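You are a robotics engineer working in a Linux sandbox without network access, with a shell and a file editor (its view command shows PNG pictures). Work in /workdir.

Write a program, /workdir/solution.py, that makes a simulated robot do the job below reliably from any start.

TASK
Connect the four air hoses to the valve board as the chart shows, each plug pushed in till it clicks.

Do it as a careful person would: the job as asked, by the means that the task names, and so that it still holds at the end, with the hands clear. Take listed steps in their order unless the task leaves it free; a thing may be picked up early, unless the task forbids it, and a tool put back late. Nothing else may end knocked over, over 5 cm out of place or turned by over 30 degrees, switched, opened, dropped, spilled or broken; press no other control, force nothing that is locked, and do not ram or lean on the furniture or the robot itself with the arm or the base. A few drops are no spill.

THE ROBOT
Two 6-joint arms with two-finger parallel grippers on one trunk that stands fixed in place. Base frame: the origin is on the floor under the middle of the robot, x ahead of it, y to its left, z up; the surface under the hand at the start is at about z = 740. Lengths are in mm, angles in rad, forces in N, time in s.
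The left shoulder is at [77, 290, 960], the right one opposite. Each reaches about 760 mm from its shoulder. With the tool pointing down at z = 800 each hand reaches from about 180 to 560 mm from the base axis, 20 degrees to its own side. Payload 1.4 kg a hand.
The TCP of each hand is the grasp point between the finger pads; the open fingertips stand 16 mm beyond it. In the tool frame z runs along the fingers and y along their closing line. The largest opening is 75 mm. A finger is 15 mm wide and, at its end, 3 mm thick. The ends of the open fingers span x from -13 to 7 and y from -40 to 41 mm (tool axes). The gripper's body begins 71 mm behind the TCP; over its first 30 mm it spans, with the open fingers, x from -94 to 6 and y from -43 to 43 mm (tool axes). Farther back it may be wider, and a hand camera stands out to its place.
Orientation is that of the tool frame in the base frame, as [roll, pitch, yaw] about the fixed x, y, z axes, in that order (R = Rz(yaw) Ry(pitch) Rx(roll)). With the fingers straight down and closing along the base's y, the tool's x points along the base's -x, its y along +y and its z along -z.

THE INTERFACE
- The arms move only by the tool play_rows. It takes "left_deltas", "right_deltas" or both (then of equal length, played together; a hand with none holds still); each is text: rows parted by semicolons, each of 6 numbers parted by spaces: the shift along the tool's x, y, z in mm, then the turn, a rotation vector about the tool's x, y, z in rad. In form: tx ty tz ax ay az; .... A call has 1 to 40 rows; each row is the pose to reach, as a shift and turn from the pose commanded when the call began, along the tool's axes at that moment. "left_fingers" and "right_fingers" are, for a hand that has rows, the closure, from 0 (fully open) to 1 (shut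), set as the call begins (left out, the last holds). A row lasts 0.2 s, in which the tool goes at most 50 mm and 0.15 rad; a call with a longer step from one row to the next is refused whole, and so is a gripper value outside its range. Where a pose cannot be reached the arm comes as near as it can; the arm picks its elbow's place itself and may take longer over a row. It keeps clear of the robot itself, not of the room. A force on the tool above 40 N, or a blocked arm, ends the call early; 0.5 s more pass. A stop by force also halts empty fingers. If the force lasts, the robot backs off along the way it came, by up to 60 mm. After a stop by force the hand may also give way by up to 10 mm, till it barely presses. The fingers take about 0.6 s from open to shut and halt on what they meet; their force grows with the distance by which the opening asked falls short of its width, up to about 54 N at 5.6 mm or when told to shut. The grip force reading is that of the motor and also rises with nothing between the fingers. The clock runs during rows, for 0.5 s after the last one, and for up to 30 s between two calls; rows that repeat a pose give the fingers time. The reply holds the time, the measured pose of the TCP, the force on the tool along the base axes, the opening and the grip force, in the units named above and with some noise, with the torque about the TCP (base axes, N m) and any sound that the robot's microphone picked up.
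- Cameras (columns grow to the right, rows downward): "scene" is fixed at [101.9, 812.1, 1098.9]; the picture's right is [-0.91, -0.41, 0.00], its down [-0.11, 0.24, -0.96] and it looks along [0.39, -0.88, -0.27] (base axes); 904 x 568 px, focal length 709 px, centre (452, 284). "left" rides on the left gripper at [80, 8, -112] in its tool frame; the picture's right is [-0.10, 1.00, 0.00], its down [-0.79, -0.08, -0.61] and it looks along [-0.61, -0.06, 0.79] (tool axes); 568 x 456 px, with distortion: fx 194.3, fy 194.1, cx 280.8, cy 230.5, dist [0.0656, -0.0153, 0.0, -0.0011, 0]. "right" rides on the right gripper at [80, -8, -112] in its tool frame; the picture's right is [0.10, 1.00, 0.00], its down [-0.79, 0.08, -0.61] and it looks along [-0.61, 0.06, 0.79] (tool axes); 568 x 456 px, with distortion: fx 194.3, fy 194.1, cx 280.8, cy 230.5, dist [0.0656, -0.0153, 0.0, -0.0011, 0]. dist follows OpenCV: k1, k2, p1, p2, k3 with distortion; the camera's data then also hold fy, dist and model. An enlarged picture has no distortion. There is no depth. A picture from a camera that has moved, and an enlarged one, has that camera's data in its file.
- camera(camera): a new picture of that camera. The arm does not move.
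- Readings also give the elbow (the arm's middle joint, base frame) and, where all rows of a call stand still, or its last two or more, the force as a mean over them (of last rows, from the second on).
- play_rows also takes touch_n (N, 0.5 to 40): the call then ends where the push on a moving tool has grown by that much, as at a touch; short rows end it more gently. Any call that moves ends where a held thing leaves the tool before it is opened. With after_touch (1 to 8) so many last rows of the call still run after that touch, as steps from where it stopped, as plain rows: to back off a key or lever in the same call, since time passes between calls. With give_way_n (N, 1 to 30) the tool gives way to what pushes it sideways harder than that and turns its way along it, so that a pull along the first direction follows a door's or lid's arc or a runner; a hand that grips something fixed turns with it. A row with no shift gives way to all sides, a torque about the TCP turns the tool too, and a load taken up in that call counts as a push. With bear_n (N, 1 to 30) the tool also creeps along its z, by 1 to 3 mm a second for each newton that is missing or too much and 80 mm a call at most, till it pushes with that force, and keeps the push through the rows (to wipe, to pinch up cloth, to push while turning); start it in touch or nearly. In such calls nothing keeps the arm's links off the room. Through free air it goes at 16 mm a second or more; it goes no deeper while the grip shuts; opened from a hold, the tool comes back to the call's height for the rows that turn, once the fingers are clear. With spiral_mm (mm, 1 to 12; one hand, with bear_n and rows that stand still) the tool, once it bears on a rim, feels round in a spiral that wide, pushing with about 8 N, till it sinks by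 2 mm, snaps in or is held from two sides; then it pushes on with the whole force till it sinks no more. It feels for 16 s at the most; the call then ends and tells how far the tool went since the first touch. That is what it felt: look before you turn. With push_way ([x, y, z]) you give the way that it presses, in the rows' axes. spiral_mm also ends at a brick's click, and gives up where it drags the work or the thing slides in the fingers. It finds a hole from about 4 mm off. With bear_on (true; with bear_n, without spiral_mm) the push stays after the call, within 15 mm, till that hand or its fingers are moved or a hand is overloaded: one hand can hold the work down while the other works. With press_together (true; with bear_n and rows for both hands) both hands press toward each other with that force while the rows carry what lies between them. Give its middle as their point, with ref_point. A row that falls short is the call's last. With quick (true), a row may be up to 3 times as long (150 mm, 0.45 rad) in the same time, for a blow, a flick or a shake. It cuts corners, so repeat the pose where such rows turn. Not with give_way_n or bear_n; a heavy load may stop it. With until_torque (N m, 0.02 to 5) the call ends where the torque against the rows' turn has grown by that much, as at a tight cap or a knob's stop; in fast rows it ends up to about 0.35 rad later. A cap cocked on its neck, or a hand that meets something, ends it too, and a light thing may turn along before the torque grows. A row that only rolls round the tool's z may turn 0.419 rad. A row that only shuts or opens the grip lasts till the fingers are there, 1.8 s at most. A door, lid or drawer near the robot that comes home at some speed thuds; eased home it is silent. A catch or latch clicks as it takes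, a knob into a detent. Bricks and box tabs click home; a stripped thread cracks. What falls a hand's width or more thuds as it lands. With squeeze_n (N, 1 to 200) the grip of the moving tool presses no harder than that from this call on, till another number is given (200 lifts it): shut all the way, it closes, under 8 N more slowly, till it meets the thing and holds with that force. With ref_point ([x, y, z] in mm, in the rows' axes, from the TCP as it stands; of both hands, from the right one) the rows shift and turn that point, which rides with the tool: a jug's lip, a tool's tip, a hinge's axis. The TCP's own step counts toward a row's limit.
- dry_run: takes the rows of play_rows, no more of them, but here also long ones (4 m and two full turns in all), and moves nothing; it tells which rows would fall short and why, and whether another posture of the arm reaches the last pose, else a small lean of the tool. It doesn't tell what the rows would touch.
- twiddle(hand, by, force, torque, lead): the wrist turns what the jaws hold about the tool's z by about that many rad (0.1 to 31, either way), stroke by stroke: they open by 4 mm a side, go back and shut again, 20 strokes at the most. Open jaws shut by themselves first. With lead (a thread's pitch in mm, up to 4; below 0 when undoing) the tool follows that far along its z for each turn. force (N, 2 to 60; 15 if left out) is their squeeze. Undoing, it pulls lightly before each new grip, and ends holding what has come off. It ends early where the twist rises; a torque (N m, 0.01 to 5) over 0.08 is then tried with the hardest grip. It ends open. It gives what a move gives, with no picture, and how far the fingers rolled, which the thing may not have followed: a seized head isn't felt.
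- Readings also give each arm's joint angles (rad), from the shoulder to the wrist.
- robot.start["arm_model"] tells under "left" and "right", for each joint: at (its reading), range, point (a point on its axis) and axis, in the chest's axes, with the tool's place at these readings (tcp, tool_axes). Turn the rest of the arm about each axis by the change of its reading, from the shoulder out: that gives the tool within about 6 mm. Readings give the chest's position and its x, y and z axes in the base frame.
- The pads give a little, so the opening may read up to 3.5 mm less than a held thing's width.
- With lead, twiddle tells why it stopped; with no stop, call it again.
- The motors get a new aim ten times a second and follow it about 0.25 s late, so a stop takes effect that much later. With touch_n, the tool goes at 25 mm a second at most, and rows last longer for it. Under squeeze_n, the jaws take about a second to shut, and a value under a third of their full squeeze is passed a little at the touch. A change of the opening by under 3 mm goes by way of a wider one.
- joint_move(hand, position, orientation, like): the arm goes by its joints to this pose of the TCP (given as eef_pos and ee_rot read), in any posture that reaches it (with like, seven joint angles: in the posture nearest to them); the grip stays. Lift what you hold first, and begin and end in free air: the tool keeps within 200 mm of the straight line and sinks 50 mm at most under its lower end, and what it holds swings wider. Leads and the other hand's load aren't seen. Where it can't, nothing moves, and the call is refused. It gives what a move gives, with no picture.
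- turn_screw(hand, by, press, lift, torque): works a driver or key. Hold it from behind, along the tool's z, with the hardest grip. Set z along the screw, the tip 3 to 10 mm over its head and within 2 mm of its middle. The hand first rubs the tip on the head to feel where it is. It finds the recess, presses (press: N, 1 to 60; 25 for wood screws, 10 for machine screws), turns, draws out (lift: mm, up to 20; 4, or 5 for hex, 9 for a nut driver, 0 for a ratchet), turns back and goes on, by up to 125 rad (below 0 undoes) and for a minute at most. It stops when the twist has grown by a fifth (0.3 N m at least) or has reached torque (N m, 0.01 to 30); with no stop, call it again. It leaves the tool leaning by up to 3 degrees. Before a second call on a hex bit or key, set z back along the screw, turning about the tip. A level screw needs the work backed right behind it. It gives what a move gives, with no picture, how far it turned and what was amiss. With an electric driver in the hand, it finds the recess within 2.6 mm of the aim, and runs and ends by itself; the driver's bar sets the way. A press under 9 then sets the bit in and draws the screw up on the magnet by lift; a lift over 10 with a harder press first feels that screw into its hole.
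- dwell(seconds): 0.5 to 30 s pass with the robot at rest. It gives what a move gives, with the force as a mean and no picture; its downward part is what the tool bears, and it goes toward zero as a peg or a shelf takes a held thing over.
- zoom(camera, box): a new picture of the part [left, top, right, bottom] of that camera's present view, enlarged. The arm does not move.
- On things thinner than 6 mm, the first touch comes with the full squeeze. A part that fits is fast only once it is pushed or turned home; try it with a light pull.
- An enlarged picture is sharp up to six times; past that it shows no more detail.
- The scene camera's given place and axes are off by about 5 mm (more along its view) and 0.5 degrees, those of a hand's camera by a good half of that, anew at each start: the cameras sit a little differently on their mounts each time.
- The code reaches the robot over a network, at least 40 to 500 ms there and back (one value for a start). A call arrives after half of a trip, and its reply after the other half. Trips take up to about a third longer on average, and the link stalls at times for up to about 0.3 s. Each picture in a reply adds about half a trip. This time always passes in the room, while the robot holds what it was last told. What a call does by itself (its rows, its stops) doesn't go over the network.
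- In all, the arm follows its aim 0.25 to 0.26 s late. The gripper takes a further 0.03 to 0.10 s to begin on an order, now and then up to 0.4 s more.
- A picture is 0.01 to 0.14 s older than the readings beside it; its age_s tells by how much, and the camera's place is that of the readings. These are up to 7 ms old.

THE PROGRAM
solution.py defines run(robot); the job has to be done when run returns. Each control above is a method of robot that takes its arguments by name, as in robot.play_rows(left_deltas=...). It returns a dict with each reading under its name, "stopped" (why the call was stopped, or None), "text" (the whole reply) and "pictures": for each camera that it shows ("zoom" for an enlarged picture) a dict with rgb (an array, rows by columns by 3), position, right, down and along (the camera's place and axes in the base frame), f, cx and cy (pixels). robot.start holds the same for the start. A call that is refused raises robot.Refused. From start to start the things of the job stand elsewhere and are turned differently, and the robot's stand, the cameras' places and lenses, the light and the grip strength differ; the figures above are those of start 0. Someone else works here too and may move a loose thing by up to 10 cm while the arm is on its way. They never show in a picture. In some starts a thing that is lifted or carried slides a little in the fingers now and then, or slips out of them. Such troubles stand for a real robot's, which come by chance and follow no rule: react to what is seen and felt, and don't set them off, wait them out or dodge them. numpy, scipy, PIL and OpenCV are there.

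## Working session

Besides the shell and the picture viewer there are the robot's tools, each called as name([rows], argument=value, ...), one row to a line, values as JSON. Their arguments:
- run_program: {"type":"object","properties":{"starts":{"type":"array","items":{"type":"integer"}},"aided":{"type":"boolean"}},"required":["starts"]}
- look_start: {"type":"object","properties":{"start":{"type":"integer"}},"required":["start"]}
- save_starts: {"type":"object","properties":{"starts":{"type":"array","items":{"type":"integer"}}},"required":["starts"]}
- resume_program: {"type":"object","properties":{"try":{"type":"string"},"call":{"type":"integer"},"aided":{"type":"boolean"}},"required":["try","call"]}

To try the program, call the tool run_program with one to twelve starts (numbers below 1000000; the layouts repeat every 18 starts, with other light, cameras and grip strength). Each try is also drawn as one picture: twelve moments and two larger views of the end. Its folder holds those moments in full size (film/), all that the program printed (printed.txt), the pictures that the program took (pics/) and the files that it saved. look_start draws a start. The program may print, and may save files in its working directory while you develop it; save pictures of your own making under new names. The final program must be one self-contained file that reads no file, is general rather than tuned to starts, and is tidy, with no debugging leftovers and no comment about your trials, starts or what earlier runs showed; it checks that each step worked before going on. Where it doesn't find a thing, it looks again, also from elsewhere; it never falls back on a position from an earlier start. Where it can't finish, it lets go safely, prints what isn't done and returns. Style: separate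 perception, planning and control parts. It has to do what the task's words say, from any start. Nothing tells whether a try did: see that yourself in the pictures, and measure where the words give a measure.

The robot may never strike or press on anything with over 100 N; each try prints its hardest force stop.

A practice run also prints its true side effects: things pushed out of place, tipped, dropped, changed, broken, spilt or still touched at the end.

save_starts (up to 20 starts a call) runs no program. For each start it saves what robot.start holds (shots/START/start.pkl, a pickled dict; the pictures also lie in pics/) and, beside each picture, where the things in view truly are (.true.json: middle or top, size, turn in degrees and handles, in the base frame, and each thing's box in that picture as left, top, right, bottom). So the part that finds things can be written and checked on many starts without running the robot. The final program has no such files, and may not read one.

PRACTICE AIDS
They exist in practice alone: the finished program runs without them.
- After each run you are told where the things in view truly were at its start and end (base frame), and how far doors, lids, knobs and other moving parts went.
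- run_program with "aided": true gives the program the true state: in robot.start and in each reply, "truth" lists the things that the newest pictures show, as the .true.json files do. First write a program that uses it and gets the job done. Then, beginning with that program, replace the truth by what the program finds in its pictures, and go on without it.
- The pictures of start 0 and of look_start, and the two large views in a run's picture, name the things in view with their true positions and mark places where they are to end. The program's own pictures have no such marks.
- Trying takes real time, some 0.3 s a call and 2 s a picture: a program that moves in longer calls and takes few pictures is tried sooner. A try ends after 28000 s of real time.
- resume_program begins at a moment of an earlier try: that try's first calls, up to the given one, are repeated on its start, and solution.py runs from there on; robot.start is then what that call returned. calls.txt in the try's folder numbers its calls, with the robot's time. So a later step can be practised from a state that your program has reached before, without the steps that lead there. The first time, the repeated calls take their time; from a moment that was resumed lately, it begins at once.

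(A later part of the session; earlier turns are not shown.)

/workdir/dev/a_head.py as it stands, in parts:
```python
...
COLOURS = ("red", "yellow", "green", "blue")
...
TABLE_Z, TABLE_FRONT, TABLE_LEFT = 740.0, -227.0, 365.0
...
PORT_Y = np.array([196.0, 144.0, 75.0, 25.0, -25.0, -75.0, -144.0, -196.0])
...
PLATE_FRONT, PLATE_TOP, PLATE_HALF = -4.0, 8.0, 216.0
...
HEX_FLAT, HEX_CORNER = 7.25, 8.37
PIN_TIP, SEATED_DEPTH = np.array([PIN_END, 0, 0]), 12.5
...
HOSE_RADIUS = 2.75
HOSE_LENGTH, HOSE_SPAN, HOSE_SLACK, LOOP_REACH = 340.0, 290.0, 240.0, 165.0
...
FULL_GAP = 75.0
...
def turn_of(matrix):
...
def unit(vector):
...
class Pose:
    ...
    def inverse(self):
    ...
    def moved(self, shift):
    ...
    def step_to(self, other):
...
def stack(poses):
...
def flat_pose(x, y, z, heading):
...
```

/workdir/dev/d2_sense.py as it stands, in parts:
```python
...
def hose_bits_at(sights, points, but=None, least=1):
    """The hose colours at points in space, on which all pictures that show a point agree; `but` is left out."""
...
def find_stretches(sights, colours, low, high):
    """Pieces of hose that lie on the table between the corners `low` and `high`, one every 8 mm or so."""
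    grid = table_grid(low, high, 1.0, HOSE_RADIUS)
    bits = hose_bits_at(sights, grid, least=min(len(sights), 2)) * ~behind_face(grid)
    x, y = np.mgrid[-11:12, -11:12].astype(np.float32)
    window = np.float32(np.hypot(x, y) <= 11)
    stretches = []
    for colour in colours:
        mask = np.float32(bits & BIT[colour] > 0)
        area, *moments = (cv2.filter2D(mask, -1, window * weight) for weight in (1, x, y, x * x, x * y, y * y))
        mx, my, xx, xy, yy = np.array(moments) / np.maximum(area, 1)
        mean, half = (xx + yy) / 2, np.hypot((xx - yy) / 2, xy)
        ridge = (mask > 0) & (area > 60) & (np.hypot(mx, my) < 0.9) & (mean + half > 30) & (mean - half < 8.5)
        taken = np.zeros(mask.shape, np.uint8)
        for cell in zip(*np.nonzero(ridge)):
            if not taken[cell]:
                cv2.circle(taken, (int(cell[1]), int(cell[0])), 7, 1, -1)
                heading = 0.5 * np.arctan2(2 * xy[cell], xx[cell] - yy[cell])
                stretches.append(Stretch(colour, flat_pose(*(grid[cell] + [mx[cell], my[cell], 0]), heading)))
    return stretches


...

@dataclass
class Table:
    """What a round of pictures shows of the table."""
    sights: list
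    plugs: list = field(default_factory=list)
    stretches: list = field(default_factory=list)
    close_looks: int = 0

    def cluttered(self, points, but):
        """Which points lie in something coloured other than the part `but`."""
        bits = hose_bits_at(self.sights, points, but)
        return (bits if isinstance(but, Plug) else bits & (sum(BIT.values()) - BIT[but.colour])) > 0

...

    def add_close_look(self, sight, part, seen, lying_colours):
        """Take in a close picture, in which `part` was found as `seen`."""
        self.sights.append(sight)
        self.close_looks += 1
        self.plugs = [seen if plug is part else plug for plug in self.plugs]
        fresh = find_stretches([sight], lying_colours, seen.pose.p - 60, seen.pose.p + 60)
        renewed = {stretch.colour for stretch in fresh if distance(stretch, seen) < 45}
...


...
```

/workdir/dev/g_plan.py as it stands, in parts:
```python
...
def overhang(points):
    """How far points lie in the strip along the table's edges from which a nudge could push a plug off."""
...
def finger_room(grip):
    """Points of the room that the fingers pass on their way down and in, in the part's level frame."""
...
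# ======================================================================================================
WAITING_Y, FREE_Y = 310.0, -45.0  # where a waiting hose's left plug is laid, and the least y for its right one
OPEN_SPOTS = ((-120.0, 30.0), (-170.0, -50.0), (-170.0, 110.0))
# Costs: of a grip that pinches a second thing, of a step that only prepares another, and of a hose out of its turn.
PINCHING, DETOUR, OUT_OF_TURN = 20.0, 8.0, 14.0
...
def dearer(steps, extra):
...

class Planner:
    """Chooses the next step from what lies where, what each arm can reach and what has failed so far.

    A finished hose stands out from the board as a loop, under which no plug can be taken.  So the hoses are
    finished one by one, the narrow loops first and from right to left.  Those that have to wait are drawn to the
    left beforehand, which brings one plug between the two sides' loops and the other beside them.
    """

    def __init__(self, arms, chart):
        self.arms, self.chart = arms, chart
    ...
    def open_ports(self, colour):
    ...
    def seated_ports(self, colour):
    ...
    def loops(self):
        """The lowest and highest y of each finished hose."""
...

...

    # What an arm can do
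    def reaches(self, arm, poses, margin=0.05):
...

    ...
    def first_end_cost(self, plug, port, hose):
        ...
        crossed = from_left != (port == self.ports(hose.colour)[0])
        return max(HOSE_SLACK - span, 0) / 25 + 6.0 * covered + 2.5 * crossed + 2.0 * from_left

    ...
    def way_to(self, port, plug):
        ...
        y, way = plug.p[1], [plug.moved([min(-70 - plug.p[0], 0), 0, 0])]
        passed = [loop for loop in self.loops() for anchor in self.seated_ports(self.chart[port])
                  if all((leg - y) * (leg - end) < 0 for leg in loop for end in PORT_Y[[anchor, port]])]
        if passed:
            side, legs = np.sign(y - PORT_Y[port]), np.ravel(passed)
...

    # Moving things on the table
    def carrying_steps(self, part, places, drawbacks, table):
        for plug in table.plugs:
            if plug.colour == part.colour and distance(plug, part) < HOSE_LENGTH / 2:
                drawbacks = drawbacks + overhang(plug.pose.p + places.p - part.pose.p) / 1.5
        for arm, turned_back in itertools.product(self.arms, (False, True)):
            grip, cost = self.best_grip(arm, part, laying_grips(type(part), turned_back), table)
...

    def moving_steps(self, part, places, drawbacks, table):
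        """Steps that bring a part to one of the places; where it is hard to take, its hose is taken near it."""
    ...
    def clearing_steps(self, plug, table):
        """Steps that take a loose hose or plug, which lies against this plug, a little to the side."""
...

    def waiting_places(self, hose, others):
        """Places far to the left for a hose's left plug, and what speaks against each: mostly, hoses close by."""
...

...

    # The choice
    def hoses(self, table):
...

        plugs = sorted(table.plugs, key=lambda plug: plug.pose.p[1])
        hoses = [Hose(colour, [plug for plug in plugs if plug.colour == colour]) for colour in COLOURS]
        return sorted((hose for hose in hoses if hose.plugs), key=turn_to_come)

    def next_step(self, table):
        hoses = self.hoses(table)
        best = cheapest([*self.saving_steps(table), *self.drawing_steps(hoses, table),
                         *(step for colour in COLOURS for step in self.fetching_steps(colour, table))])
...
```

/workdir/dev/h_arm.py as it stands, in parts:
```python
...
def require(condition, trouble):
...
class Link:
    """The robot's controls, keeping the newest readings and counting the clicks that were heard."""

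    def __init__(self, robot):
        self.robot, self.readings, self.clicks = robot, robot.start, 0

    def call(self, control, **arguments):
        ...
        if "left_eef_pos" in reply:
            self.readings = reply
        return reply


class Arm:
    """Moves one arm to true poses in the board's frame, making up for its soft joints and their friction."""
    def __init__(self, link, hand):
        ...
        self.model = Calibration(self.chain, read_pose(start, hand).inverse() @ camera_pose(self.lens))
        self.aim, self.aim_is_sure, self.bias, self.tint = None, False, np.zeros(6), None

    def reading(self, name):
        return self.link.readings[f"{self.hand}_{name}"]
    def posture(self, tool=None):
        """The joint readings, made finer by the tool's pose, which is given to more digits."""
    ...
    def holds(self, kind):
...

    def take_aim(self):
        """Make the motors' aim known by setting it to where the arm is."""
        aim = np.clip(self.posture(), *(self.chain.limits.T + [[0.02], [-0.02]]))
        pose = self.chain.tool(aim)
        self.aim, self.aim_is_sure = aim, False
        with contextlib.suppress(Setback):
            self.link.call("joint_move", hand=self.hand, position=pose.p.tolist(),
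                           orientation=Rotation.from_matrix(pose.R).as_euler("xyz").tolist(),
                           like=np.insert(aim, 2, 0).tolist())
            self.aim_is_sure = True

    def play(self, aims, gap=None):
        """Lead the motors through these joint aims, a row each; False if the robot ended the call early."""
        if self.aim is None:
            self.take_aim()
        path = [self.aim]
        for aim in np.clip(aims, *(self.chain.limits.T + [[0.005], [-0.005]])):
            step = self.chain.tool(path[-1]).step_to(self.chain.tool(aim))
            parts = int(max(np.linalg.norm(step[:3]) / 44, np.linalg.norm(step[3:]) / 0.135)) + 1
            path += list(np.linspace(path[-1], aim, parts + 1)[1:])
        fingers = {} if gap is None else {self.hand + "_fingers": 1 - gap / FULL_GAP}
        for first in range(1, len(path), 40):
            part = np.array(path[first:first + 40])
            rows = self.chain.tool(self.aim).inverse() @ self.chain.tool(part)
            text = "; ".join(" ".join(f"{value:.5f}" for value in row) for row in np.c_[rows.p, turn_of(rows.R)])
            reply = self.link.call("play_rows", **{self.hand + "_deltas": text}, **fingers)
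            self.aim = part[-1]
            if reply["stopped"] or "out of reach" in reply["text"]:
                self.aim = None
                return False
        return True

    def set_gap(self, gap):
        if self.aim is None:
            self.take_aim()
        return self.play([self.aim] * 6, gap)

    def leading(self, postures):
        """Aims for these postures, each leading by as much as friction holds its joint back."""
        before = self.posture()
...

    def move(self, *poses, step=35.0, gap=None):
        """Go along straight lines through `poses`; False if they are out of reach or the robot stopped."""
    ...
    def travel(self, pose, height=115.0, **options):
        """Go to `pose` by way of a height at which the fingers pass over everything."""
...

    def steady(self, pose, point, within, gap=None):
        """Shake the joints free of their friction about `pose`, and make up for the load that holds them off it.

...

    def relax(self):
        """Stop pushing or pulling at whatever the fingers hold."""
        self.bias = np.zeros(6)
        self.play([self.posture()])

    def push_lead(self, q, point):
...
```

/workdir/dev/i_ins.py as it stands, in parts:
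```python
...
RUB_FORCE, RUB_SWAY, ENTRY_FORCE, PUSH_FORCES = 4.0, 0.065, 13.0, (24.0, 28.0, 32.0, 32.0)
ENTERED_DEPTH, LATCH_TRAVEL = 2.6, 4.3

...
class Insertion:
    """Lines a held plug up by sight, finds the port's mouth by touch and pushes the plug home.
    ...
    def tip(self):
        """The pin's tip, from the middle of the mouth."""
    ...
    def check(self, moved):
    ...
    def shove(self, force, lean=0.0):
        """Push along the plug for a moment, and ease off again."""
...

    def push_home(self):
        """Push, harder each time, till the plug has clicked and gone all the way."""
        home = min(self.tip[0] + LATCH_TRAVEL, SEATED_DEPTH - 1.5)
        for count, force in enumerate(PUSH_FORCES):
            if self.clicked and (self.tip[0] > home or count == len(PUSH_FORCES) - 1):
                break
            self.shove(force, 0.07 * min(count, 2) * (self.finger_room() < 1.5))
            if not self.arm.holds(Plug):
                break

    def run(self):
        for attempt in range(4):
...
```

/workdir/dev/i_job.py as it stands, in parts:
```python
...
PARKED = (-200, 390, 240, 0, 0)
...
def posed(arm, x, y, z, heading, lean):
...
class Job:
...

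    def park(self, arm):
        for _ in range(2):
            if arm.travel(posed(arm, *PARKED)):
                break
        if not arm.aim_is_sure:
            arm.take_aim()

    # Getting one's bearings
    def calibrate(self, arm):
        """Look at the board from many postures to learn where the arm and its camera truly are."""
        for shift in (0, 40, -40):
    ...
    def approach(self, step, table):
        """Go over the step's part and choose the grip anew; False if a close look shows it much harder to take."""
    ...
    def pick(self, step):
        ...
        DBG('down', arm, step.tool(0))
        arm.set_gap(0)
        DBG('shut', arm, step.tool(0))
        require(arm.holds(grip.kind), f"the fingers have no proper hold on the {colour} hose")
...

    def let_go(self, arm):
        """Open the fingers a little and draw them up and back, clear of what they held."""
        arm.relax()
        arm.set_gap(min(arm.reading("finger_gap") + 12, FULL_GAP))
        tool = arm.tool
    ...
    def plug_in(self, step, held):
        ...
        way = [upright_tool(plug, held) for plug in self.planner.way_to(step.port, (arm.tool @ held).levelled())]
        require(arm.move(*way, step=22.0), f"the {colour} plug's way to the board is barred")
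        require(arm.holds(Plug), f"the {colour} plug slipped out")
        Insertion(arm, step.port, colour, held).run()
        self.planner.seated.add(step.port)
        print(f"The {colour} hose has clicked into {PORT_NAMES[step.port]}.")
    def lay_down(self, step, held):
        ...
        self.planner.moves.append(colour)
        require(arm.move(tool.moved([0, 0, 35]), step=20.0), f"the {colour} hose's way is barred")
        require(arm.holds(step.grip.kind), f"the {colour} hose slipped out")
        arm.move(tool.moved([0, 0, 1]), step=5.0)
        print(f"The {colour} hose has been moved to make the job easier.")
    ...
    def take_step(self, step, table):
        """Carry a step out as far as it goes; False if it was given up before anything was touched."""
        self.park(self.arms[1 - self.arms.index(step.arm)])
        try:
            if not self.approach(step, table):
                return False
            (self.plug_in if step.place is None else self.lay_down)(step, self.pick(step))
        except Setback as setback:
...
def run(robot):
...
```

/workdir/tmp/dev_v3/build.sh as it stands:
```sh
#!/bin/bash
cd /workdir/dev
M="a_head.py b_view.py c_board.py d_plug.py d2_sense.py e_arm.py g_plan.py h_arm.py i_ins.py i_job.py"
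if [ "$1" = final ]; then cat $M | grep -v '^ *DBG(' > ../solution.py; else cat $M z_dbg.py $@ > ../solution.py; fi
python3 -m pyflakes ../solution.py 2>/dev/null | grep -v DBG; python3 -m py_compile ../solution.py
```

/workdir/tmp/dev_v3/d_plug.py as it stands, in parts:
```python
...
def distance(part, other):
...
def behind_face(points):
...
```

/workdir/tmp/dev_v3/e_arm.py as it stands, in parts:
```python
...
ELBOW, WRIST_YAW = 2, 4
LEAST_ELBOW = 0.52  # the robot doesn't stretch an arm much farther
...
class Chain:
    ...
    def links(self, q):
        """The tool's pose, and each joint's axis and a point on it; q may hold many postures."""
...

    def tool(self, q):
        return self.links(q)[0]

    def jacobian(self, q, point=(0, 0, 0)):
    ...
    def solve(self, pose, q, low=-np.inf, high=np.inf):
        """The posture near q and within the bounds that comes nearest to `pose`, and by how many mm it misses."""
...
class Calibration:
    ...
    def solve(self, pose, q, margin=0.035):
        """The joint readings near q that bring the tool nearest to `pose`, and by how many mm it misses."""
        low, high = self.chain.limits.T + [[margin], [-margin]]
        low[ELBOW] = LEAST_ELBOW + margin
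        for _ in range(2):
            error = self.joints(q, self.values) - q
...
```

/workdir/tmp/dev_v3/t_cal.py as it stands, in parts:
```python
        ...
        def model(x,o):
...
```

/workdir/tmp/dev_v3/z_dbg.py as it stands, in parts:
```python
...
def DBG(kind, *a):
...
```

```bash
cd /workdir/dev; mkdir -p ../tmp/dev_v4; cp *.py build.sh ../tmp/dev_v4/; python3 - <<'E'
import re
def sub(f,a,b,n=1):
    s=open(f).read(); assert s.count(a)>=1,(f,a); assert n!=1 or s.count(a)==1,(f,a,s.count(a)); open(f,'w').write(s.replace(a,b))

# ---- arm
sub('h_arm.py','''    """The robot's controls, keeping the newest readings and counting the clicks that were heard."""

    def __init__(self, robot):
        self.robot, self.readings, self.clicks = robot, robot.start, 0
''','''    """The robot's controls, with the newest readings, the clicks heard so far and the motors' aims where known."""

    def __init__(self, robot):
        self.robot, self.readings, self.clicks, self.aims = robot, robot.start, 0, {}
''')
sub('h_arm.py','''            self.readings = reply
        return reply
''','''            self.readings = reply
        if reply["stopped"] or "out of reach" in reply["text"]:
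            self.aims.clear()  # when the robot ends a call early, it changes the aims of both arms
        return reply
''')
sub('h_arm.py','''        self.aim, self.aim_is_sure, self.bias, self.tint = None, False, np.zeros(6), None

''','''        self.aim_is_sure, self.bias, self.tint = False, np.zeros(6), None

    @property
    def aim(self):
        return self.link.aims.get(self.hand)

''')
s=open('h_arm.py').read()
i=s.index('    def take_aim(self):'); j=s.index('    def leading(self')
s=s[:i]+'''    def take_aim(self):
        """Make the motors' aim known by setting it to where the arm is."""
        aim = np.clip(self.posture(), *self.chain.bounds(0.02))
        pose = self.chain.tool(aim)
        self.aim_is_sure = False
        with contextlib.suppress(Setback):
            reply = self.link.call("joint_move", hand=self.hand, position=pose.p.tolist(),
                                   orientation=Rotation.from_matrix(pose.R).as_euler("xyz").tolist(),
                                   like=np.insert(aim, 2, 0).tolist())
            self.aim_is_sure = not reply["stopped"]
        self.link.aims[self.hand] = aim

    def play(self, aims, gap=None):
        """Lead the motors through these joint aims, a row each; False if the robot ended the call early."""
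        if self.aim is None:
            self.take_aim()
        path = [self.aim]
        for aim in np.clip(aims, *self.chain.bounds(0.005)):
            step = self.chain.tool(path[-1]).step_to(self.chain.tool(aim))
            parts = int(max(np.linalg.norm(step[:3]) / 44, np.linalg.norm(step[3:]) / 0.135)) + 1
            path += list(np.linspace(path[-1], aim, parts + 1)[1:])
        fingers = {} if gap is None else {self.hand + "_fingers": 1 - gap / FULL_GAP}
        for first in range(1, len(path), 40):
            part = np.array(path[first:first + 40])
            rows = self.chain.tool(self.aim).inverse() @ self.chain.tool(part)
            text = "; ".join(" ".join(f"{value:.5f}" for value in row) for row in np.c_[rows.p, turn_of(rows.R)])
            self.link.call("play_rows", **{self.hand + "_deltas": text}, **fingers)
            if self.aim is None:
                return False
            self.link.aims[self.hand] = part[-1]
        return True

    def set_gap(self, gap):
        """Open or shut the fingers; a stop halts them, so they are told a second time after one."""
        for _ in range(2):
            if self.play([self.posture() if self.aim is None else self.aim] * 6, gap):
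                return

'''+s[j:]
open('h_arm.py','w').write(s)
sub('h_arm.py','''    def steady(self''','''    def swing_to(self, pose, height=130.0):
        """Rise as far as the arm can, then go to `pose` by the joints: for where no straight way is within reach."""
        raised = self.model.solve(self.tool.moved([0, 0, max(height - self.tool.p[2], 0)]), self.posture())[0]
        return self.play([raised]) and self.play(np.linspace(raised, self.model.solve(pose, self.chain.zero)[0], 30))

    def steady(self''')
sub('h_arm.py','''    def relax(self):
        """Stop pushing or pulling at whatever the fingers hold."""
        self.bias = np.zeros(6)
        self.play([self.posture()])
''','''    def relax(self, share=0.0):
        """Push or pull with only this share of the present force."""
        q = self.posture()
        self.play([q if self.aim is None else q + share * (self.aim - q)])
''')
sub('e_arm.py','''    def tool(self, q):
        return self.links(q)[0]
''','''    def bounds(self, margin):
        """The lowest and highest angles that keep `margin` from the joints' ends and from a stretched arm."""
        low, high = self.limits.T + [[margin], [-margin]]
        low[ELBOW] = LEAST_ELBOW + margin
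        return low, high

    def tool(self, q):
        return self.links(q)[0]
''')
sub('e_arm.py','''        low, high = self.chain.limits.T + [[margin], [-margin]]
        low[ELBOW] = LEAST_ELBOW + margin
        for''','''        low, high = self.chain.bounds(margin)
        for''')

# ---- insertion
s=open('i_ins.py').read()
i=s.index('    def push_home(self):'); j=s.index('    def run(self):')
s=s[:i]+'''    def push_home(self):
        """Push, harder each time, till the plug clicks; and once more if it hasn't been felt to go all the way."""
        home = min(self.tip[0] + LATCH_TRAVEL, SEATED_DEPTH - 1.5)
        for count, force in enumerate(PUSH_FORCES):
            if not self.clicked and self.arm.holds(Plug):
                self.shove(force, 0.07 * min(count, 2) * (self.finger_room() < 1.5))
        if self.clicked and self.tip[0] < home and self.arm.holds(Plug):
            self.shove(PUSH_FORCES[0])

'''+s[j:]
s=s.replace('2.6, 4.3','2.6, 3.5')
open('i_ins.py','w').write(s)

# ---- job
sub('i_job.py','''    def park(self, arm):
        for _ in range(2):
            if arm.travel(posed(arm, *PARKED)):
                break
        if not arm.aim_is_sure:
            arm.take_aim()
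''','''    def park(self, arm):
        """Take an arm out of the other one's way; False if it doesn't get there."""
        goal = posed(arm, *PARKED)
        for go in (arm.travel, arm.swing_to, arm.swing_to):
            if go(goal):
                break
        if not arm.aim_is_sure:
            arm.take_aim()
        return np.linalg.norm(arm.tool.p - goal.p) < 60
''')
sub('i_job.py','''        arm.set_gap(0)
        DBG''','''        arm.relax(0.45)
        arm.set_gap(0)
        DBG''')
sub('i_job.py','''        arm.relax()
        arm.set_gap(min''','''        arm.bias = np.zeros(6)
        arm.relax()
        arm.set_gap(min''')
sub('i_job.py','''        require(arm.move(*way, step=22.0), f"the {colour} plug's way to the board is barred")
        require(arm.holds(Plug), f"the {colour} plug slipped out")
        Insertion(arm, step.port, colour, held).run()
''','''        insertion = Insertion(arm, step.port, colour, held)
        insertion.check(arm.move(*way, step=22.0))
        insertion.run()
''')
sub('i_job.py','''        require(arm.move(tool.moved([0, 0, 35]), step=20.0), f"the {colour} hose's way is barred")
        require(arm.holds(step.grip.kind), f"the {colour} hose slipped out")
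''','''        moved = arm.move(tool.moved([0, 0, 35]), step=20.0)
        require(arm.holds(step.grip.kind), f"the {colour} hose slipped out")
        require(moved, f"the {colour} hose's way is barred")
''')
sub('i_job.py','''        self.park(self.arms[1 - self.arms.index(step.arm)])
        try:
            if not self.approach(step, table):
                return False
''','''        other = self.arms[1 - self.arms.index(step.arm)]
        try:
            require(self.park(other), f"the {other.hand} arm doesn't get out of the way")
            if not self.approach(step, table):
                self.park(step.arm)
                return False
''')

# ---- table
sub('d2_sense.py','''    def add_close_look(''','''    def parts(self, colour):
        return [part for part in self.plugs + self.stretches if part.colour == colour]

    def touching(self, colour):
        """The colours of the hoses that lie across this one or close by it."""
        own = np.reshape([part.pose.p for part in self.parts(colour)], (-1, 3))
        return {part.colour for part in self.plugs + self.stretches
                if part.colour != colour and (np.linalg.norm(own - part.pose.p, axis=1) < 25).any()}

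    def add_close_look(''')

# ---- planner
sub('g_plan.py','''WAITING_Y, FREE_Y = 310.0, -45.0  # where a waiting hose's left plug is laid, and the least y for its right one
''','''# Where a hose's left plug is laid while the hose waits and when its turn has come; the least y for its right plug then.
WAITING_Y, READY_Y, FREE_Y = 255.0, 310.0, -45.0
''')
s=open('g_plan.py').read()
i=s.index('@dataclass\nclass Hose:'); j=s.index('class Planner:')
s=s[:i]+'''@dataclass
class Hose:
    """The loose plugs of one colour and points along its hose, both from right to left."""
    colour: str
    plugs: list
    points: np.ndarray

    def x_at(self, y):
        return np.interp(y, self.points[:, 1], self.points[:, 0])


'''+s[j:]
i=s.index('    def waiting_places(self'); j=s.index('    # The choice')
s=s[:i]+'''    def drawing_places(self, hose, others, goal):
        """Places for a hose's left plug up to `goal`, and what speaks against each: other hoses, and falling short."""
        start = hose.plugs[1].pose.p
        x, y = np.array(list(itertools.product(np.arange(-190.0, -59.0, 10.0), np.arange(goal, start[1] + 20, -25.0)))).T
        drawbacks = np.abs(x - start[0]) / 100
        for other in others:
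            apart = (x - other.x_at(y)) * np.copysign(1, start[0] - other.x_at(start[1]))
            drawbacks += np.clip(45 - np.abs(apart), 0, None) ** 2 / 500 + 3.5 * (apart < 0)
        places = stack([flat_pose(*spot, HEX_FLAT, np.pi / 2) for spot in zip(x, y)])
        return places, drawbacks - drawbacks.min() + np.sqrt((goal - y) / 12)

    def drawing_delay(self, hose, goal, table):
        """How well a draw can wait: before the first hose only if it is in that one's way, and after it the
        longest way goes first, while the other hoses have room to be dragged along."""
        if any(len(self.seated_ports(colour)) == 1 for colour in COLOURS):
            return 8.0
        length, touching = goal - hose.plugs[1].pose.p[1], table.touching(hose.colour)
        if not self.open_ports(self.first):
            return -5.0 - length / 150 - 3.0 * (goal < READY_Y)
        return -8.0 + (length / 100) ** 2 + 2.5 * (len(touching) - 1) if self.first in touching else 12.0

    def drawing_steps(self, hoses, table):
        """Steps that draw a hose to the left: the next one all the way, those after it not so near to the edge."""
        for rank, hose in enumerate(hose for hose in hoses if hose.colour != self.first):
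            goal = WAITING_Y if rank else READY_Y
            if (len(hose.plugs) < 2 or hose.plugs[0].pose.p[1] > FREE_Y or hose.plugs[1].pose.p[1] > goal - 25
                    or self.moves.count(hose.colour) > 7):
                continue
            places, drawbacks = self.drawing_places(hose, [other for other in hoses if other is not hose], goal)
            delay = self.drawing_delay(hose, goal, table)
            yield from self.moving_steps(hose.plugs[1], places, drawbacks + delay, table)
            yield from dearer(self.clearing_steps(hose.plugs[1], table), DETOUR + delay)

    def saving_steps(self, table):
        """Steps that take a loose hose's plug away from the table's edge."""
        for plug in table.plugs:
            if overhang(plug.pose.p) > 3 and not self.seated_ports(plug.colour) and self.moves.count(plug.colour) < 10:
                x, y, _ = plug.pose.p
                place = flat_pose(max(x, TABLE_FRONT + 40), min(y, READY_Y - 10), HEX_FLAT, plug.pose.heading)
                yield from self.moving_steps(plug, stack([place]), np.array([-14.0]), table)

    def fetching_steps(self, colour, table):
        """Steps that pull in the far end of a hose whose plug isn't to be seen; urgent if the hose could fall."""
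        plugs = [plug for plug in table.plugs if plug.colour == colour]
        stretches = [stretch for stretch in table.stretches if stretch.colour == colour]
        if len(plugs) == len(self.open_ports(colour)) or not stretches:
            return []
        spot = np.array([*OPEN_SPOTS[self.moves.count(colour) % len(OPEN_SPOTS)], HOSE_RADIUS])
        anchor = [*(plug.pose.p for plug in plugs), *map(port_point, self.seated_ports(colour)), spot][0]
        stretches.sort(key=lambda stretch: -np.linalg.norm(stretch.pose.p - anchor))
        last, shares, steps = stretches[0], np.array([1.0, 0.8, 0.6]), []
        for stretch in stretches[min(3, len(stretches) - 1):12:4]:
            pull = 130 * unit(spot - stretch.pose.p)
            steps += self.carrying_steps(stretch, stack([stretch.pose.moved(pull * share) for share in shares]),
                                         6 - 4 * shares, table)
        for plug in plugs:
            pull = (HOSE_LENGTH + 50 - distance(plug, last)) * unit((plug.pose.p - last.pose.p) * [1, 1, 0])
            spots = np.clip(plug.pose.p + np.outer(shares, pull), [-190, -230, HEX_FLAT], [-55, READY_Y, HEX_FLAT])
            steps += self.moving_steps(plug, stack([flat_pose(*spot, plug.pose.heading) for spot in spots]),
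                                       4 - 4 * shares, table)
        falling = overhang(last.pose.p) > 0 and not self.seated_ports(colour)
        return dearer(steps, 0.8 * self.moves.count(colour) - (PINCHING + 8) * falling)

'''+s[j:]
open('g_plan.py','w').write(s)
sub('g_plan.py','''        plugs = sorted(table.plugs, key=lambda plug: plug.pose.p[1])
        hoses = [Hose(colour, [plug for plug in plugs if plug.colour == colour]) for colour in COLOURS]
        return''','''        hoses = []
        for colour in COLOURS:
            parts = sorted(table.parts(colour), key=lambda part: part.pose.p[1])
            hoses.append(Hose(colour, [part for part in parts if isinstance(part, Plug)],
                              np.array([part.pose.p for part in parts])))
        return''')
sub('g_plan.py','''    def carrying_steps(self, part, places, drawbacks, table):
        for plug in table.plugs:
            if plug.colour == part.colour and distance(plug, part) < HOSE_LENGTH / 2:
                drawbacks = drawbacks + overhang(plug.pose.p + places.p - part.pose.p) / 1.5
        for arm''','''    def edge_risks(self, part, places, table):
        """How near to an edge each place brings the part's own plug, and those of loose hoses that may be dragged."""
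        shifts, touching = places.p - part.pose.p, table.touching(part.colour)
        risks = [overhang(places.p)]
        for plug in table.plugs:
            if plug.colour == part.colour and distance(plug, part) < HOSE_LENGTH / 2:
                risks.append(overhang(plug.pose.p + shifts))
            elif plug.colour in touching and not self.seated_ports(plug.colour):
                risks.append(overhang(plug.pose.p + shifts * [0, 1, 0]) - overhang(plug.pose.p))
        return np.max(risks, 0) / 1.5

    def carrying_steps(self, part, places, drawbacks, table):
        drawbacks = drawbacks + self.edge_risks(part, places, table)
        for arm''')
sub('g_plan.py','''        passed = [loop for loop in self.loops() for anchor in self.seated_ports(self.chart[port])
                  if all((leg - y) * (leg - end) < 0 for leg in loop for end in PORT_Y[[anchor, port]])]
        if passed:''','''        passed = self.passed_loops(y, port)
        if passed:''')
sub('g_plan.py','''    # What an arm can do''','''    def passed_loops(self, y, port):
        """The loops that a hose lies under, and that its plug has to pass on the way from `y` to a port."""
        ends = PORT_Y[[port, *self.seated_ports(self.chart[port])]]
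        return [loop for loop in self.loops() if all((leg - y) * (leg - end) < 0 for leg in loop for end in ends)]

    # What an arm can do''')
sub('g_plan.py','''        return max(HOSE_SLACK - span, 0) / 25 + 6.0 * covered + 2.5 * crossed + 2.0 * from_left''','''        passing = bool(self.passed_loops(plug.pose.p[1], port))
        return max(HOSE_SLACK - span, 0) / 25 + 6.0 * (covered + passing) + 2.5 * crossed + 2.0 * from_left''')
sub('g_plan.py','''    finished one by one, the narrow loops first and from right to left.  Those that have to wait are drawn to the
    left beforehand, which brings one plug between the two sides' loops and the other beside them.''','''    finished one by one, the narrow loops first and from right to left.  Those that have to wait are drawn to the
    left till one plug lies beside all loops, and in their turn till the other lies between the two sides' loops.''')
E
./build.sh; python3 p6.py 0 1 2 3 6 7 8 24 25 26 27 28 29 30 31 32 33 48 49 50 51 66 67 68 69 70 80 81 82 83 94 95 96 97 98 99
```

```text
0 start60 1.6s right green Plug [-36. 153.] -> 2B grip [38. -8. -8.] gap 29 cost 7.5    ||  left blue [-190. 0. 7.] Plug  (([-190., 310., 7.]), (90.0)) grip [ 0. 0. 180.] gap 26 cost
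1 start60 7.3s left yellow Stretch [-151.  117.] -> (array([-129.,  147.]), -88) grip [15.  0.  0.] gap 15 cost 4.3    ||  left yellow [-151. 117. 3.] Stretch  (([-190., 276., 3.]), (-90.0)) grip [15. 0. 0.] gap 1
2 start60 4.0s left blue Stretch [-151.   50.] -> (array([-42., -20.]), -57) grip [15.  0.  0.] gap 15 cost 2.0    ||  left red [-126. 336. 7.] Plug  (([-126., 305., 7.]), (131.0)) grip [ 15. 0. 180.] gap 26 c
3 start60 4.1s left blue Stretch [-147.   43.] -> (array([-30., -15.]), -57) grip [15.  0.  0.] gap 15 cost 2.0    ||  left blue [-173. 128. 3.] Stretch  (([-168., 18., 3.]), (89.0)) grip [ 15. 0. 180.] gap 15
6 start60 4.2s left blue Plug [-190.  199.] -> (array([-190.,  235.]), 90) grip [15.  0.  0.] gap 26 cost 1.8    ||  left blue [-190. 199. 7.] Plug  (([-60., 310., 7.]), (90.0)) grip [15. 0. 0.] gap 26 cost
7 start60 3.3s left yellow Stretch [-169.    7.] -> (array([-186.,   49.]), 84) grip [ 15.   0. 180.] gap 15 cost 10.3    ||  left yellow [-169. 7. 3.] Stretch  (([-186., 49., 3.]), (85.0)) grip [ 15. 0. 180.] gap 15
8 start60 0.5s left green Plug [-152.  -32.] -> 2B grip [38. -8.  0.] gap 22 cost 4.3    ||  left green [-152. -32. 7.] Plug port 2B  grip [38. -8. 0.] gap 22 cost 4.4
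24 start41 3.2s right green Plug [ -46. -222.] -> L1 grip [38.  0.  8.] gap 29 cost 0.2    ||  right green [ -46. -222. 7.] Plug port L1  grip [38. 0. 8.] gap 29 cost 0.2
25 start41 3.0s left green Plug [-39. 110.] -> 2B grip [43.  0.  0.] gap 26 cost 0.3    ||  left green [-39. 110. 7.] Plug port 2B  grip [43. 0. 0.] gap 26 cost 0.3
26 start41 3.1s left red Plug [-182.  118.] -> (array([-180.,  255.]), 90) grip [ 15.   0. 180.] gap 26 cost -8.9    ||  left red [-182. 118. 7.] Plug  (([-180., 310., 7.]), (90.0)) grip [ 15. 0. 180.] gap 26 co
27 start41 2.6s left blue Stretch [-82.  74.] -> (array([-89., 148.]), 80) grip [15.  0.  0.] gap 15 cost -0.3    ||  left yellow [-51. 257. 7.] Plug  (([-130., 310., 7.]), (90.0)) grip [15. 0. 0.] gap 26 cos
28 start41 9.4s left yellow Stretch [-112.  213.] -> (array([-148.,  226.]), -73) grip [15.  0.  0.] gap 15 cost 4.0    ||  left yellow [-112. 213. 3.] Stretch  (([-148., 226., 3.]), (-73.0)) grip [15. 0. 0.] gap 1
29 start41 1.5s left blue Plug [-95. 187.] -> C2 grip [38.  0.  0.] gap 26 cost 8.0    ||  left blue [-95. 187. 7.] Plug  (([-90., 310., 7.]), (90.0)) grip [15. 0. 0.] gap 26 cost -
30 start41 0.7s left blue Plug [-93. -30.] -> 1A grip [ 38. -16.   8.] gap 29 cost 2.6    ||  left blue [-93. -30. 7.] Plug port 1A  grip [38. 8. 0.] gap 26 cost 0.3
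31 start41 0.2s left blue Plug [-96. 333.] -> C2 grip [38.  8.  8.] gap 29 cost 6.0    ||  left yellow [-101. 290. 3.] Stretch  (([-140., 187., 3.]), (37.0)) grip [15. 0. 0.] gap 15
32 start41 0.2s left blue Plug [-96. 334.] -> C2 grip [38.  8.  8.] gap 29 cost 5.8    ||  left blue [-123. 254. 3.] Stretch  (([-103., 202., 3.]), (80.0)) grip [ 15. 0. 180.] gap 1
33 start41 0.2s left blue Plug [-88. 287.] -> C2 grip [38.  0.  8.] gap 29 cost 4.2    ||  left yellow [-104. 325. 3.] Stretch  (([-136., 220., 3.]), (-80.0)) grip [15. 0. 0.] gap 1
48 start57 0.9s left blue Plug [-151.  260.] -> (array([-170.,  310.]), 90) grip [15.  0.  0.] gap 26 cost -5.3    ||  right green [ -51. -184. 7.] Plug port L1  grip [38. 0. 8.] gap 29 cost 0.2
49 start57 5.3s left blue Plug [-151.  262.] -> (array([-170.,  310.]), 90) grip [15.  0.  0.] gap 26 cost 8.0    ||  left red [-198. 208. 7.] Plug  (([-190., 310., 7.]), (90.0)) grip [15. 0. 0.] gap 26 cost
50 start57 4.8s left blue Plug [-151.  262.] -> (array([-170.,  310.]), 90) grip [15.  0.  0.] gap 26 cost 8.0    ||  left yellow [-144. 119. 7.] Plug  (([-165., 310., 7.]), (90.0)) grip [ 15. 10. 180.] gap 2
51 start57 6.5s left blue Stretch [-124.  169.] -> (array([-160.,  182.]), -75) grip [15.  0.  0.] gap 15 cost 10.1    ||  left blue [-124. 169. 3.] Stretch  (([-160., 182., 3.]), (-76.0)) grip [15. 0. 0.] gap 15
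66 start47 1.1s right green Plug [-118. -161.] -> L1 grip [33. -8. 16.] gap 32 cost 3.6    ||  left blue [-101. 87. 7.] Plug  (([-60., 310., 7.]), (90.0)) grip [ 15. -10. 180.] gap 26 c
67 start47 0.8s right green Plug [-117. -161.] -> L1 grip [38. -8. 16.] gap 32 cost 3.3    ||  left red [-189. 229. 7.] Plug  (([-180., 310., 7.]), (90.0)) grip [ 15. 10. 180.] gap 26 c
68 start47 0.6s right green Plug [-118. -160.] -> L1 grip [33. -8. 16.] gap 32 cost 3.6    ||  right green [-118. -160. 7.] Plug port L1  grip [33. -8. 16.] gap 32 cost 3.6
69 start47 3.9s left blue Stretch [-66. 182.] -> (array([-101.,  199.]), 88) grip [ 15.   0. 180.] gap 15 cost 10.1    ||  left blue [-66. 182. 3.] Stretch  (([-101., 199., 3.]), (89.0)) grip [ 15. 0. 180.] gap 15
70 start47 0.3s left green Plug [-58. 136.] -> 2B grip [38.  0.  0.] gap 26 cost 0.0    ||  left green [-58. 136. 7.] Plug port 2B  grip [38. 0. 0.] gap 26 cost 0.0
80 start44 8.7s left blue Stretch [-102.   68.] -> (array([-136.,  181.]), -81) grip [15.  0.  0.] gap 15 cost 0.3    ||  left yellow [-180. 186. 7.] Plug  (([-150., 310., 7.]), (90.0)) grip [ 15. 0. 180.] gap 26
81 start44 7.2s left blue Stretch [-105.   85.] -> (array([-120.,  197.]), -88) grip [15.  9.  0.] gap 10 cost 2.2    ||  left red [-189. 117. 7.] Plug  (([-190., 310., 7.]), (90.0)) grip [ 15. 0. 180.] gap 26 co
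82 start44 2.2s left blue Stretch [-102.   67.] -> (array([-117.,  180.]), -81) grip [15.  9.  0.] gap 15 cost 1.1    ||  left blue [-102. 67. 3.] Stretch  (([-122., 255., 3.]), (-82.0)) grip [15. 9. 0.] gap 15 c
83 start44 0.6s left green Plug [ -69. -104.] -> 2B grip [38.  0.  0.] gap 26 cost 2.5    ||  left green [ -69. -104. 7.] Plug port 2B  grip [38. 0. 0.] gap 26 cost 2.5
94 start50 5.0s right green Plug [ -63. -125.] -> L1 grip [33.  8.  8.] gap 29 cost 0.8    ||  left red [-43. 67. 7.] Plug  (([-60., 310., 7.]), (90.0)) grip [ 0. 0. 180.] gap 26 cost -
95 start50 3.2s right green Plug [ -63. -125.] -> L1 grip [33.  0.  8.] gap 29 cost 0.5    ||  right green [ -63. -125. 7.] Plug port L1  grip [33. 0. 8.] gap 29 cost 0.5
96 start50 2.1s right green Plug [-97. 147.] -> 2B grip [38. -8.  0.] gap 22 cost 1.8    ||  right green [-97. 147. 7.] Plug port 2B  grip [38. -8. 0.] gap 22 cost 1.8
97 start50 2.7s left yellow Plug [-208. -129.] -> (array([-187., -129.]), -101) grip [15. 10.  0.] gap 26 cost -13.6    ||  left blue [-108. 90. 7.] Plug  (([-60., 310., 7.]), (90.0)) grip [ 15. -10. 180.] gap 26 c
98 start50 3.4s left yellow Plug [-192.  208.] -> (array([-190.,  255.]), 90) grip [ 15.   0. 180.] gap 26 cost -8.3    ||  left yellow [-192. 208. 7.] Plug  (([-190., 310., 7.]), (90.0)) grip [ 15. 0. 180.] gap 26
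99 start50 3.5s left blue Stretch [-59. 238.] -> (array([-97., 238.]), -85) grip [15.  0.  0.] gap 15 cost 1.5    ||  left red [-55. 118. 3.] Stretch  (([-125., 230., 3.]), (82.0)) grip [15. 0. 0.] gap 15 cos
```

```bash
cd /workdir/dev; cat > ed.py <<'E'
def sub(f,a,b,n=1):
    s=open(f).read(); assert s.count(a)>=1,(f,a); assert n!=1 or s.count(a)==1,(f,a,s.count(a)); open(f,'w').write(s.replace(a,b))
def between(f,a,b,new):
    s=open(f).read(); i=s.index(a); j=s.index(b,i); open(f,'w').write(s[:i]+new+s[j:])
E
python3 - <<'E'
exec(open('ed.py').read())
between('g_plan.py','    def drawing_delay(self','    # The choice','''    def drawing_delay(self, hose, goal, table):
        """How well a draw can wait.  It comes before the first hose only if it frees that without sweeping much along."""
        if any(len(self.seated_ports(colour)) == 1 for colour in COLOURS):
            return 8.0
        length, touching = goal - hose.plugs[1].pose.p[1], table.touching(hose.colour)
        if not self.open_ports(self.first):
            return -6.0 - length / 150  # the longest way first, while the others have room to be dragged along
        return -11.0 + (length / 100) ** 2 + 2.5 * (len(touching) - 1) if self.first in touching else 12.0

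    def drawing_steps(self, hoses, table):
        """Steps that draw a hose to the left; all the way only the next one, once no other draw could drag it on."""
        waiting = [hose for hose in hoses if hose.colour != self.first]
        behind = {hose.colour for hose in waiting if hose.falls_short(WAITING_Y)}
        for rank, hose in enumerate(waiting):
            goal = WAITING_Y if rank or behind & table.touching(hose.colour) else READY_Y
            if hose.falls_short(goal) and self.moves.count(hose.colour) < 8:
                places, drawbacks = self.drawing_places(hose, [other for other in hoses if other is not hose], goal)
                delay = self.drawing_delay(hose, goal, table)
                yield from self.moving_steps(hose.plugs[1], places, drawbacks + delay, table)
                yield from dearer(self.clearing_steps(hose.plugs[1], table), DETOUR + delay)

    def saving_steps(self, hoses, table):
        """Steps that take a loose hose's plug away from the table's edge; sooner if another draw may drag it on."""
        to_draw = {hose.colour for hose in hoses if hose.colour != self.first and hose.falls_short(READY_Y)}
        for plug in table.plugs:
            if self.seated_ports(plug.colour) or self.moves.count(plug.colour) > 9:
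                continue
            x, y, _ = plug.pose.p
            spare = 25.0 * bool(to_draw & table.touching(plug.colour))
            if overhang(plug.pose.p + [0, spare, 0]) > 6:
                place = flat_pose(max(x, TABLE_FRONT + 40), min(y, READY_Y - 10 - spare), HEX_FLAT, plug.pose.heading)
                yield from self.moving_steps(plug, stack([place]), np.array([-14.0]), table)

    def fetching_steps(self, colour, table):
        """Steps that pull in the far end of a hose whose plug isn't to be seen; urgent if the hose could fall."""
        plugs = [plug for plug in table.plugs if plug.colour == colour]
        stretches = [stretch for stretch in table.stretches if stretch.colour == colour]
        if len(plugs) == len(self.open_ports(colour)) or not stretches:
            return []
        shares = np.array([1.0, 0.8, 0.6])
        spot = np.array([*OPEN_SPOTS[self.moves.count(colour) % len(OPEN_SPOTS)], HOSE_RADIUS])
        anchor = [*(plug.pose.p for plug in plugs), *map(port_point, self.seated_ports(colour)), spot][0]
        stretches.sort(key=lambda stretch: -np.linalg.norm(stretch.pose.p - anchor))
        seen = (stretches[0].pose.p - anchor) * [1, 1, 0]
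        unseen = HOSE_LENGTH * unit(seen) - seen
        if plugs:
            spots = anchor - np.outer(shares, unseen + 50 * unit(seen))
            pulls = {0: [flat_pose(*spot, plugs[0].pose.heading)
                         for spot in np.clip(spots, [-190, -230, HEX_FLAT], [-55, READY_Y, HEX_FLAT])]}
        return []

''')
E
echo
```

```text
(no output)
```

```bash
cd /workdir/dev; python3 - <<'E'
exec(open('ed.py').read())
between('g_plan.py','        shares = np.array([1.0, 0.8, 0.6])','    # The choice','''        spot = np.array([*OPEN_SPOTS[self.moves.count(colour) % len(OPEN_SPOTS)], HOSE_RADIUS])
        anchor = [*(plug.pose.p for plug in plugs), *map(port_point, self.seated_ports(colour)), spot][0]
        stretches.sort(key=lambda stretch: -np.linalg.norm(stretch.pose.p - anchor))
        seen = (stretches[0].pose.p - anchor) * [1, 1, 0]
        unseen = np.clip(HOSE_LENGTH - np.linalg.norm(seen), 0, 150)
        falling = not self.seated_ports(colour) and overhang(anchor + seen + unseen * unit(seen)) > 15
        part = [*plugs, stretches[min(4, len(stretches) - 1)]][0]
        pull = -(unseen + 50) * unit(seen) if plugs else 130 * unit(spot - part.pose.p)
        ends = np.clip((part.pose.p + np.outer([1.0, 0.8, 0.6], pull))[:, :2], [-190, -230], [-55, READY_Y])
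        places = stack([flat_pose(*end, part.height, part.pose.heading) for end in ends])
        useful = np.linalg.norm(places.p - part.pose.p, axis=1) > 25
        return self.moving_steps(part, places[useful], np.arange(3.0)[useful] - (PINCHING + 8) * falling, table)

''')
sub('g_plan.py','''        return np.interp(y, self.points[:, 1], self.points[:, 0])
''','''        return np.interp(y, self.points[:, 1], self.points[:, 0])

    def falls_short(self, goal):
        """Whether the hose has to be drawn to the left, and its left plug lies well short of the y `goal`."""
        return len(self.plugs) == 2 and self.plugs[0].pose.p[1] < FREE_Y and self.plugs[1].pose.p[1] < goal - 25
''')
sub('g_plan.py','self.saving_steps(table)','self.saving_steps(hoses, table)')
sub('d2_sense.py','''    bits = hose_bits_at(sights, grid, least=min(len(sights), 2)) * ~behind_face(grid)
''','''    on_table = (grid[..., 0] > TABLE_FRONT) & (grid[..., 1] < TABLE_LEFT) & ~behind_face(grid)
    needed = np.where(grid[..., 1] < PLATE_HALF + 60, min(len(sights), 2), 1)  # before the board, hoses hang in the air
    bits = hose_bits_at(sights, grid, least=needed) * on_table
''')
E
./build.sh; python3 p6.py 0 1 2 3 6 24 26 27 28 29 30 31 32 33 34 35 48 66 67 80 94 97 98 99
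```

```text
0 start60 1.2s right blue Plug [-190.    1.] -> (array([-190.,  180.]), 90) grip [15.  0.  0.] gap 26 cost 0.7    ||  left blue [-190. 0. 7.] Plug  (([-190., 310., 7.]), (90.0)) grip [ 0. 0. 180.] gap 26 cost
1 start60 8.0s left yellow Stretch [-151.  117.] -> (array([-129.,  147.]), -88) grip [15.  0.  0.] gap 15 cost 1.3    ||  left yellow [-151. 117. 3.] Stretch  (([-190., 276., 3.]), (-90.0)) grip [15. 0. 0.] gap 1
2 start60 3.8s left blue Stretch [-143.   37.] -> (array([-131.,  -16.]), -57) grip [15.  0.  0.] gap 15 cost 2.3    ||  left red [-126. 336. 7.] Plug  (([-126., 305., 7.]), (131.0)) grip [ 15. 0. 180.] gap 26 c
3 start60 3.7s left blue Stretch [-138.   30.] -> (array([-126.,  -22.]), -58) grip [15.  0.  0.] gap 15 cost 2.1    ||  left blue [-173. 128. 3.] Stretch  (([-168., 18., 3.]), (89.0)) grip [ 15. 0. 180.] gap 15
6 start60 1.3s left blue Plug [-190.  199.] -> (array([-190.,  235.]), 90) grip [15.  0.  0.] gap 26 cost -1.2    ||  left blue [-190. 199. 7.] Plug  (([-60., 310., 7.]), (90.0)) grip [15. 0. 0.] gap 26 cost
24 start41 3.3s right green Plug [ -46. -222.] -> L1 grip [38.  0.  8.] gap 29 cost 0.2    ||  right green [ -46. -222. 7.] Plug port L1  grip [38. 0. 8.] gap 29 cost 0.2
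26 start41 3.1s left red Plug [-182.  118.] -> (array([-180.,  255.]), 90) grip [ 15.   0. 180.] gap 26 cost -6.9    ||  left red [-182. 118. 7.] Plug  (([-180., 310., 7.]), (90.0)) grip [ 15. 0. 180.] gap 26 co
27 start41 2.5s left blue Stretch [-82.  74.] -> (array([-89., 148.]), 80) grip [15.  0.  0.] gap 15 cost -1.3    ||  left yellow [-51. 257. 7.] Plug  (([-130., 310., 7.]), (90.0)) grip [15. 0. 0.] gap 26 cos
28 start41 9.6s left yellow Stretch [-112.  213.] -> (array([-148.,  226.]), -73) grip [15.  0.  0.] gap 15 cost 3.0    ||  left yellow [-112. 213. 3.] Stretch  (([-148., 226., 3.]), (-73.0)) grip [15. 0. 0.] gap 1
29 start41 1.2s left yellow Plug [-156.  331.] -> (array([-156.,  275.]), 97) grip [15.  0.  0.] gap 26 cost -14.0    ||  left blue [-95. 187. 7.] Plug  (([-90., 310., 7.]), (90.0)) grip [15. 0. 0.] gap 26 cost -
30 start41 0.4s right yellow Plug [-114.  116.] -> (array([-113.,  -35.]), -100) grip [ 15.   0. 195.] gap 32 cost -24.2    ||  left blue [-93. -30. 7.] Plug port 1A  grip [38. 8. 0.] gap 26 cost 0.3
31 start41 2.0s left blue Stretch [-125.  243.] -> (array([-110.,  189.]), 80) grip [ 15.   0. 180.] gap 15 cost 12.4    ||  left yellow [-101. 290. 3.] Stretch  (([-140., 187., 3.]), (37.0)) grip [15. 0. 0.] gap 15
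32 start41 0.7s left yellow Stretch [-108.  354.] -> (array([-95., 155.]), -72) grip [15.  0. 15.] gap 20 cost -12.1    ||  left blue [-123. 254. 3.] Stretch  (([-103., 202., 3.]), (80.0)) grip [ 15. 0. 180.] gap 1
33 start41 0.8s left yellow Stretch [-100.  339.] -> (array([-71., 141.]), -83) grip [15.  0.  0.] gap 15 cost -25.0    ||  left yellow [-104. 325. 3.] Stretch  (([-136., 220., 3.]), (-80.0)) grip [15. 0. 0.] gap 1
34 start41 0.5s left yellow Stretch [-106.  356.] -> (array([-70., 165.]), -54) grip [15.  0.  0.] gap 15 cost -25.8    ||  left yellow [-91. 304. 3.] Stretch  (([-98., 195., 3.]), (60.0)) grip [15. 9. 0.] gap 15 c
35 start41 0.5s left yellow Stretch [-104.  354.] -> (array([-69., 162.]), -62) grip [15.  0. 15.] gap 16 cost -23.6    ||  left yellow [-90. 306. 3.] Stretch  (([-97., 196., 3.]), (60.0)) grip [ 0. -9. 180.] gap 1
48 start57 1.2s right green Plug [ -51. -184.] -> L1 grip [38.  0.  8.] gap 29 cost 0.2    ||  right green [ -51. -184. 7.] Plug port L1  grip [38. 0. 8.] gap 29 cost 0.2
66 start47 1.2s right green Plug [-118. -161.] -> L1 grip [33. -8. 16.] gap 32 cost 3.6    ||  left blue [-101. 87. 7.] Plug  (([-60., 310., 7.]), (90.0)) grip [ 15. -10. 180.] gap 26 c
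67 start47 0.9s right green Plug [-117. -161.] -> L1 grip [38. -8. 16.] gap 32 cost 3.3    ||  left red [-189. 229. 7.] Plug  (([-180., 310., 7.]), (90.0)) grip [ 15. 10. 180.] gap 26 c
80 start44 3.0s left blue Stretch [-102.   68.] -> (array([-136.,  181.]), -81) grip [15.  0.  0.] gap 15 cost -2.7    ||  left yellow [-180. 186. 7.] Plug  (([-150., 310., 7.]), (90.0)) grip [ 15. 0. 180.] gap 26
94 start50 4.8s right green Plug [ -63. -125.] -> L1 grip [33.  8.  8.] gap 29 cost 0.8    ||  left red [-43. 67. 7.] Plug  (([-60., 310., 7.]), (90.0)) grip [ 0. 0. 180.] gap 26 cost -
97 start50 1.1s left red Plug [-49. 196.] -> (array([-60., 255.]), 90) grip [ 15.   0. 180.] gap 26 cost -6.4    ||  left blue [-108. 90. 7.] Plug  (([-60., 310., 7.]), (90.0)) grip [ 15. -10. 180.] gap 26 c
98 start50 3.2s left yellow Plug [-192.  208.] -> (array([-190.,  255.]), 90) grip [ 15.   0. 180.] gap 26 cost -6.3    ||  left yellow [-192. 208. 7.] Plug  (([-190., 310., 7.]), (90.0)) grip [ 15. 0. 180.] gap 26
99 start50 3.2s left blue Stretch [-61. 258.] -> (array([-99., 258.]), -86) grip [15.  0.  0.] gap 15 cost 4.0    ||  left red [-55. 118. 3.] Stretch  (([-125., 230., 3.]), (82.0)) grip [15. 0. 0.] gap 15 cos
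```

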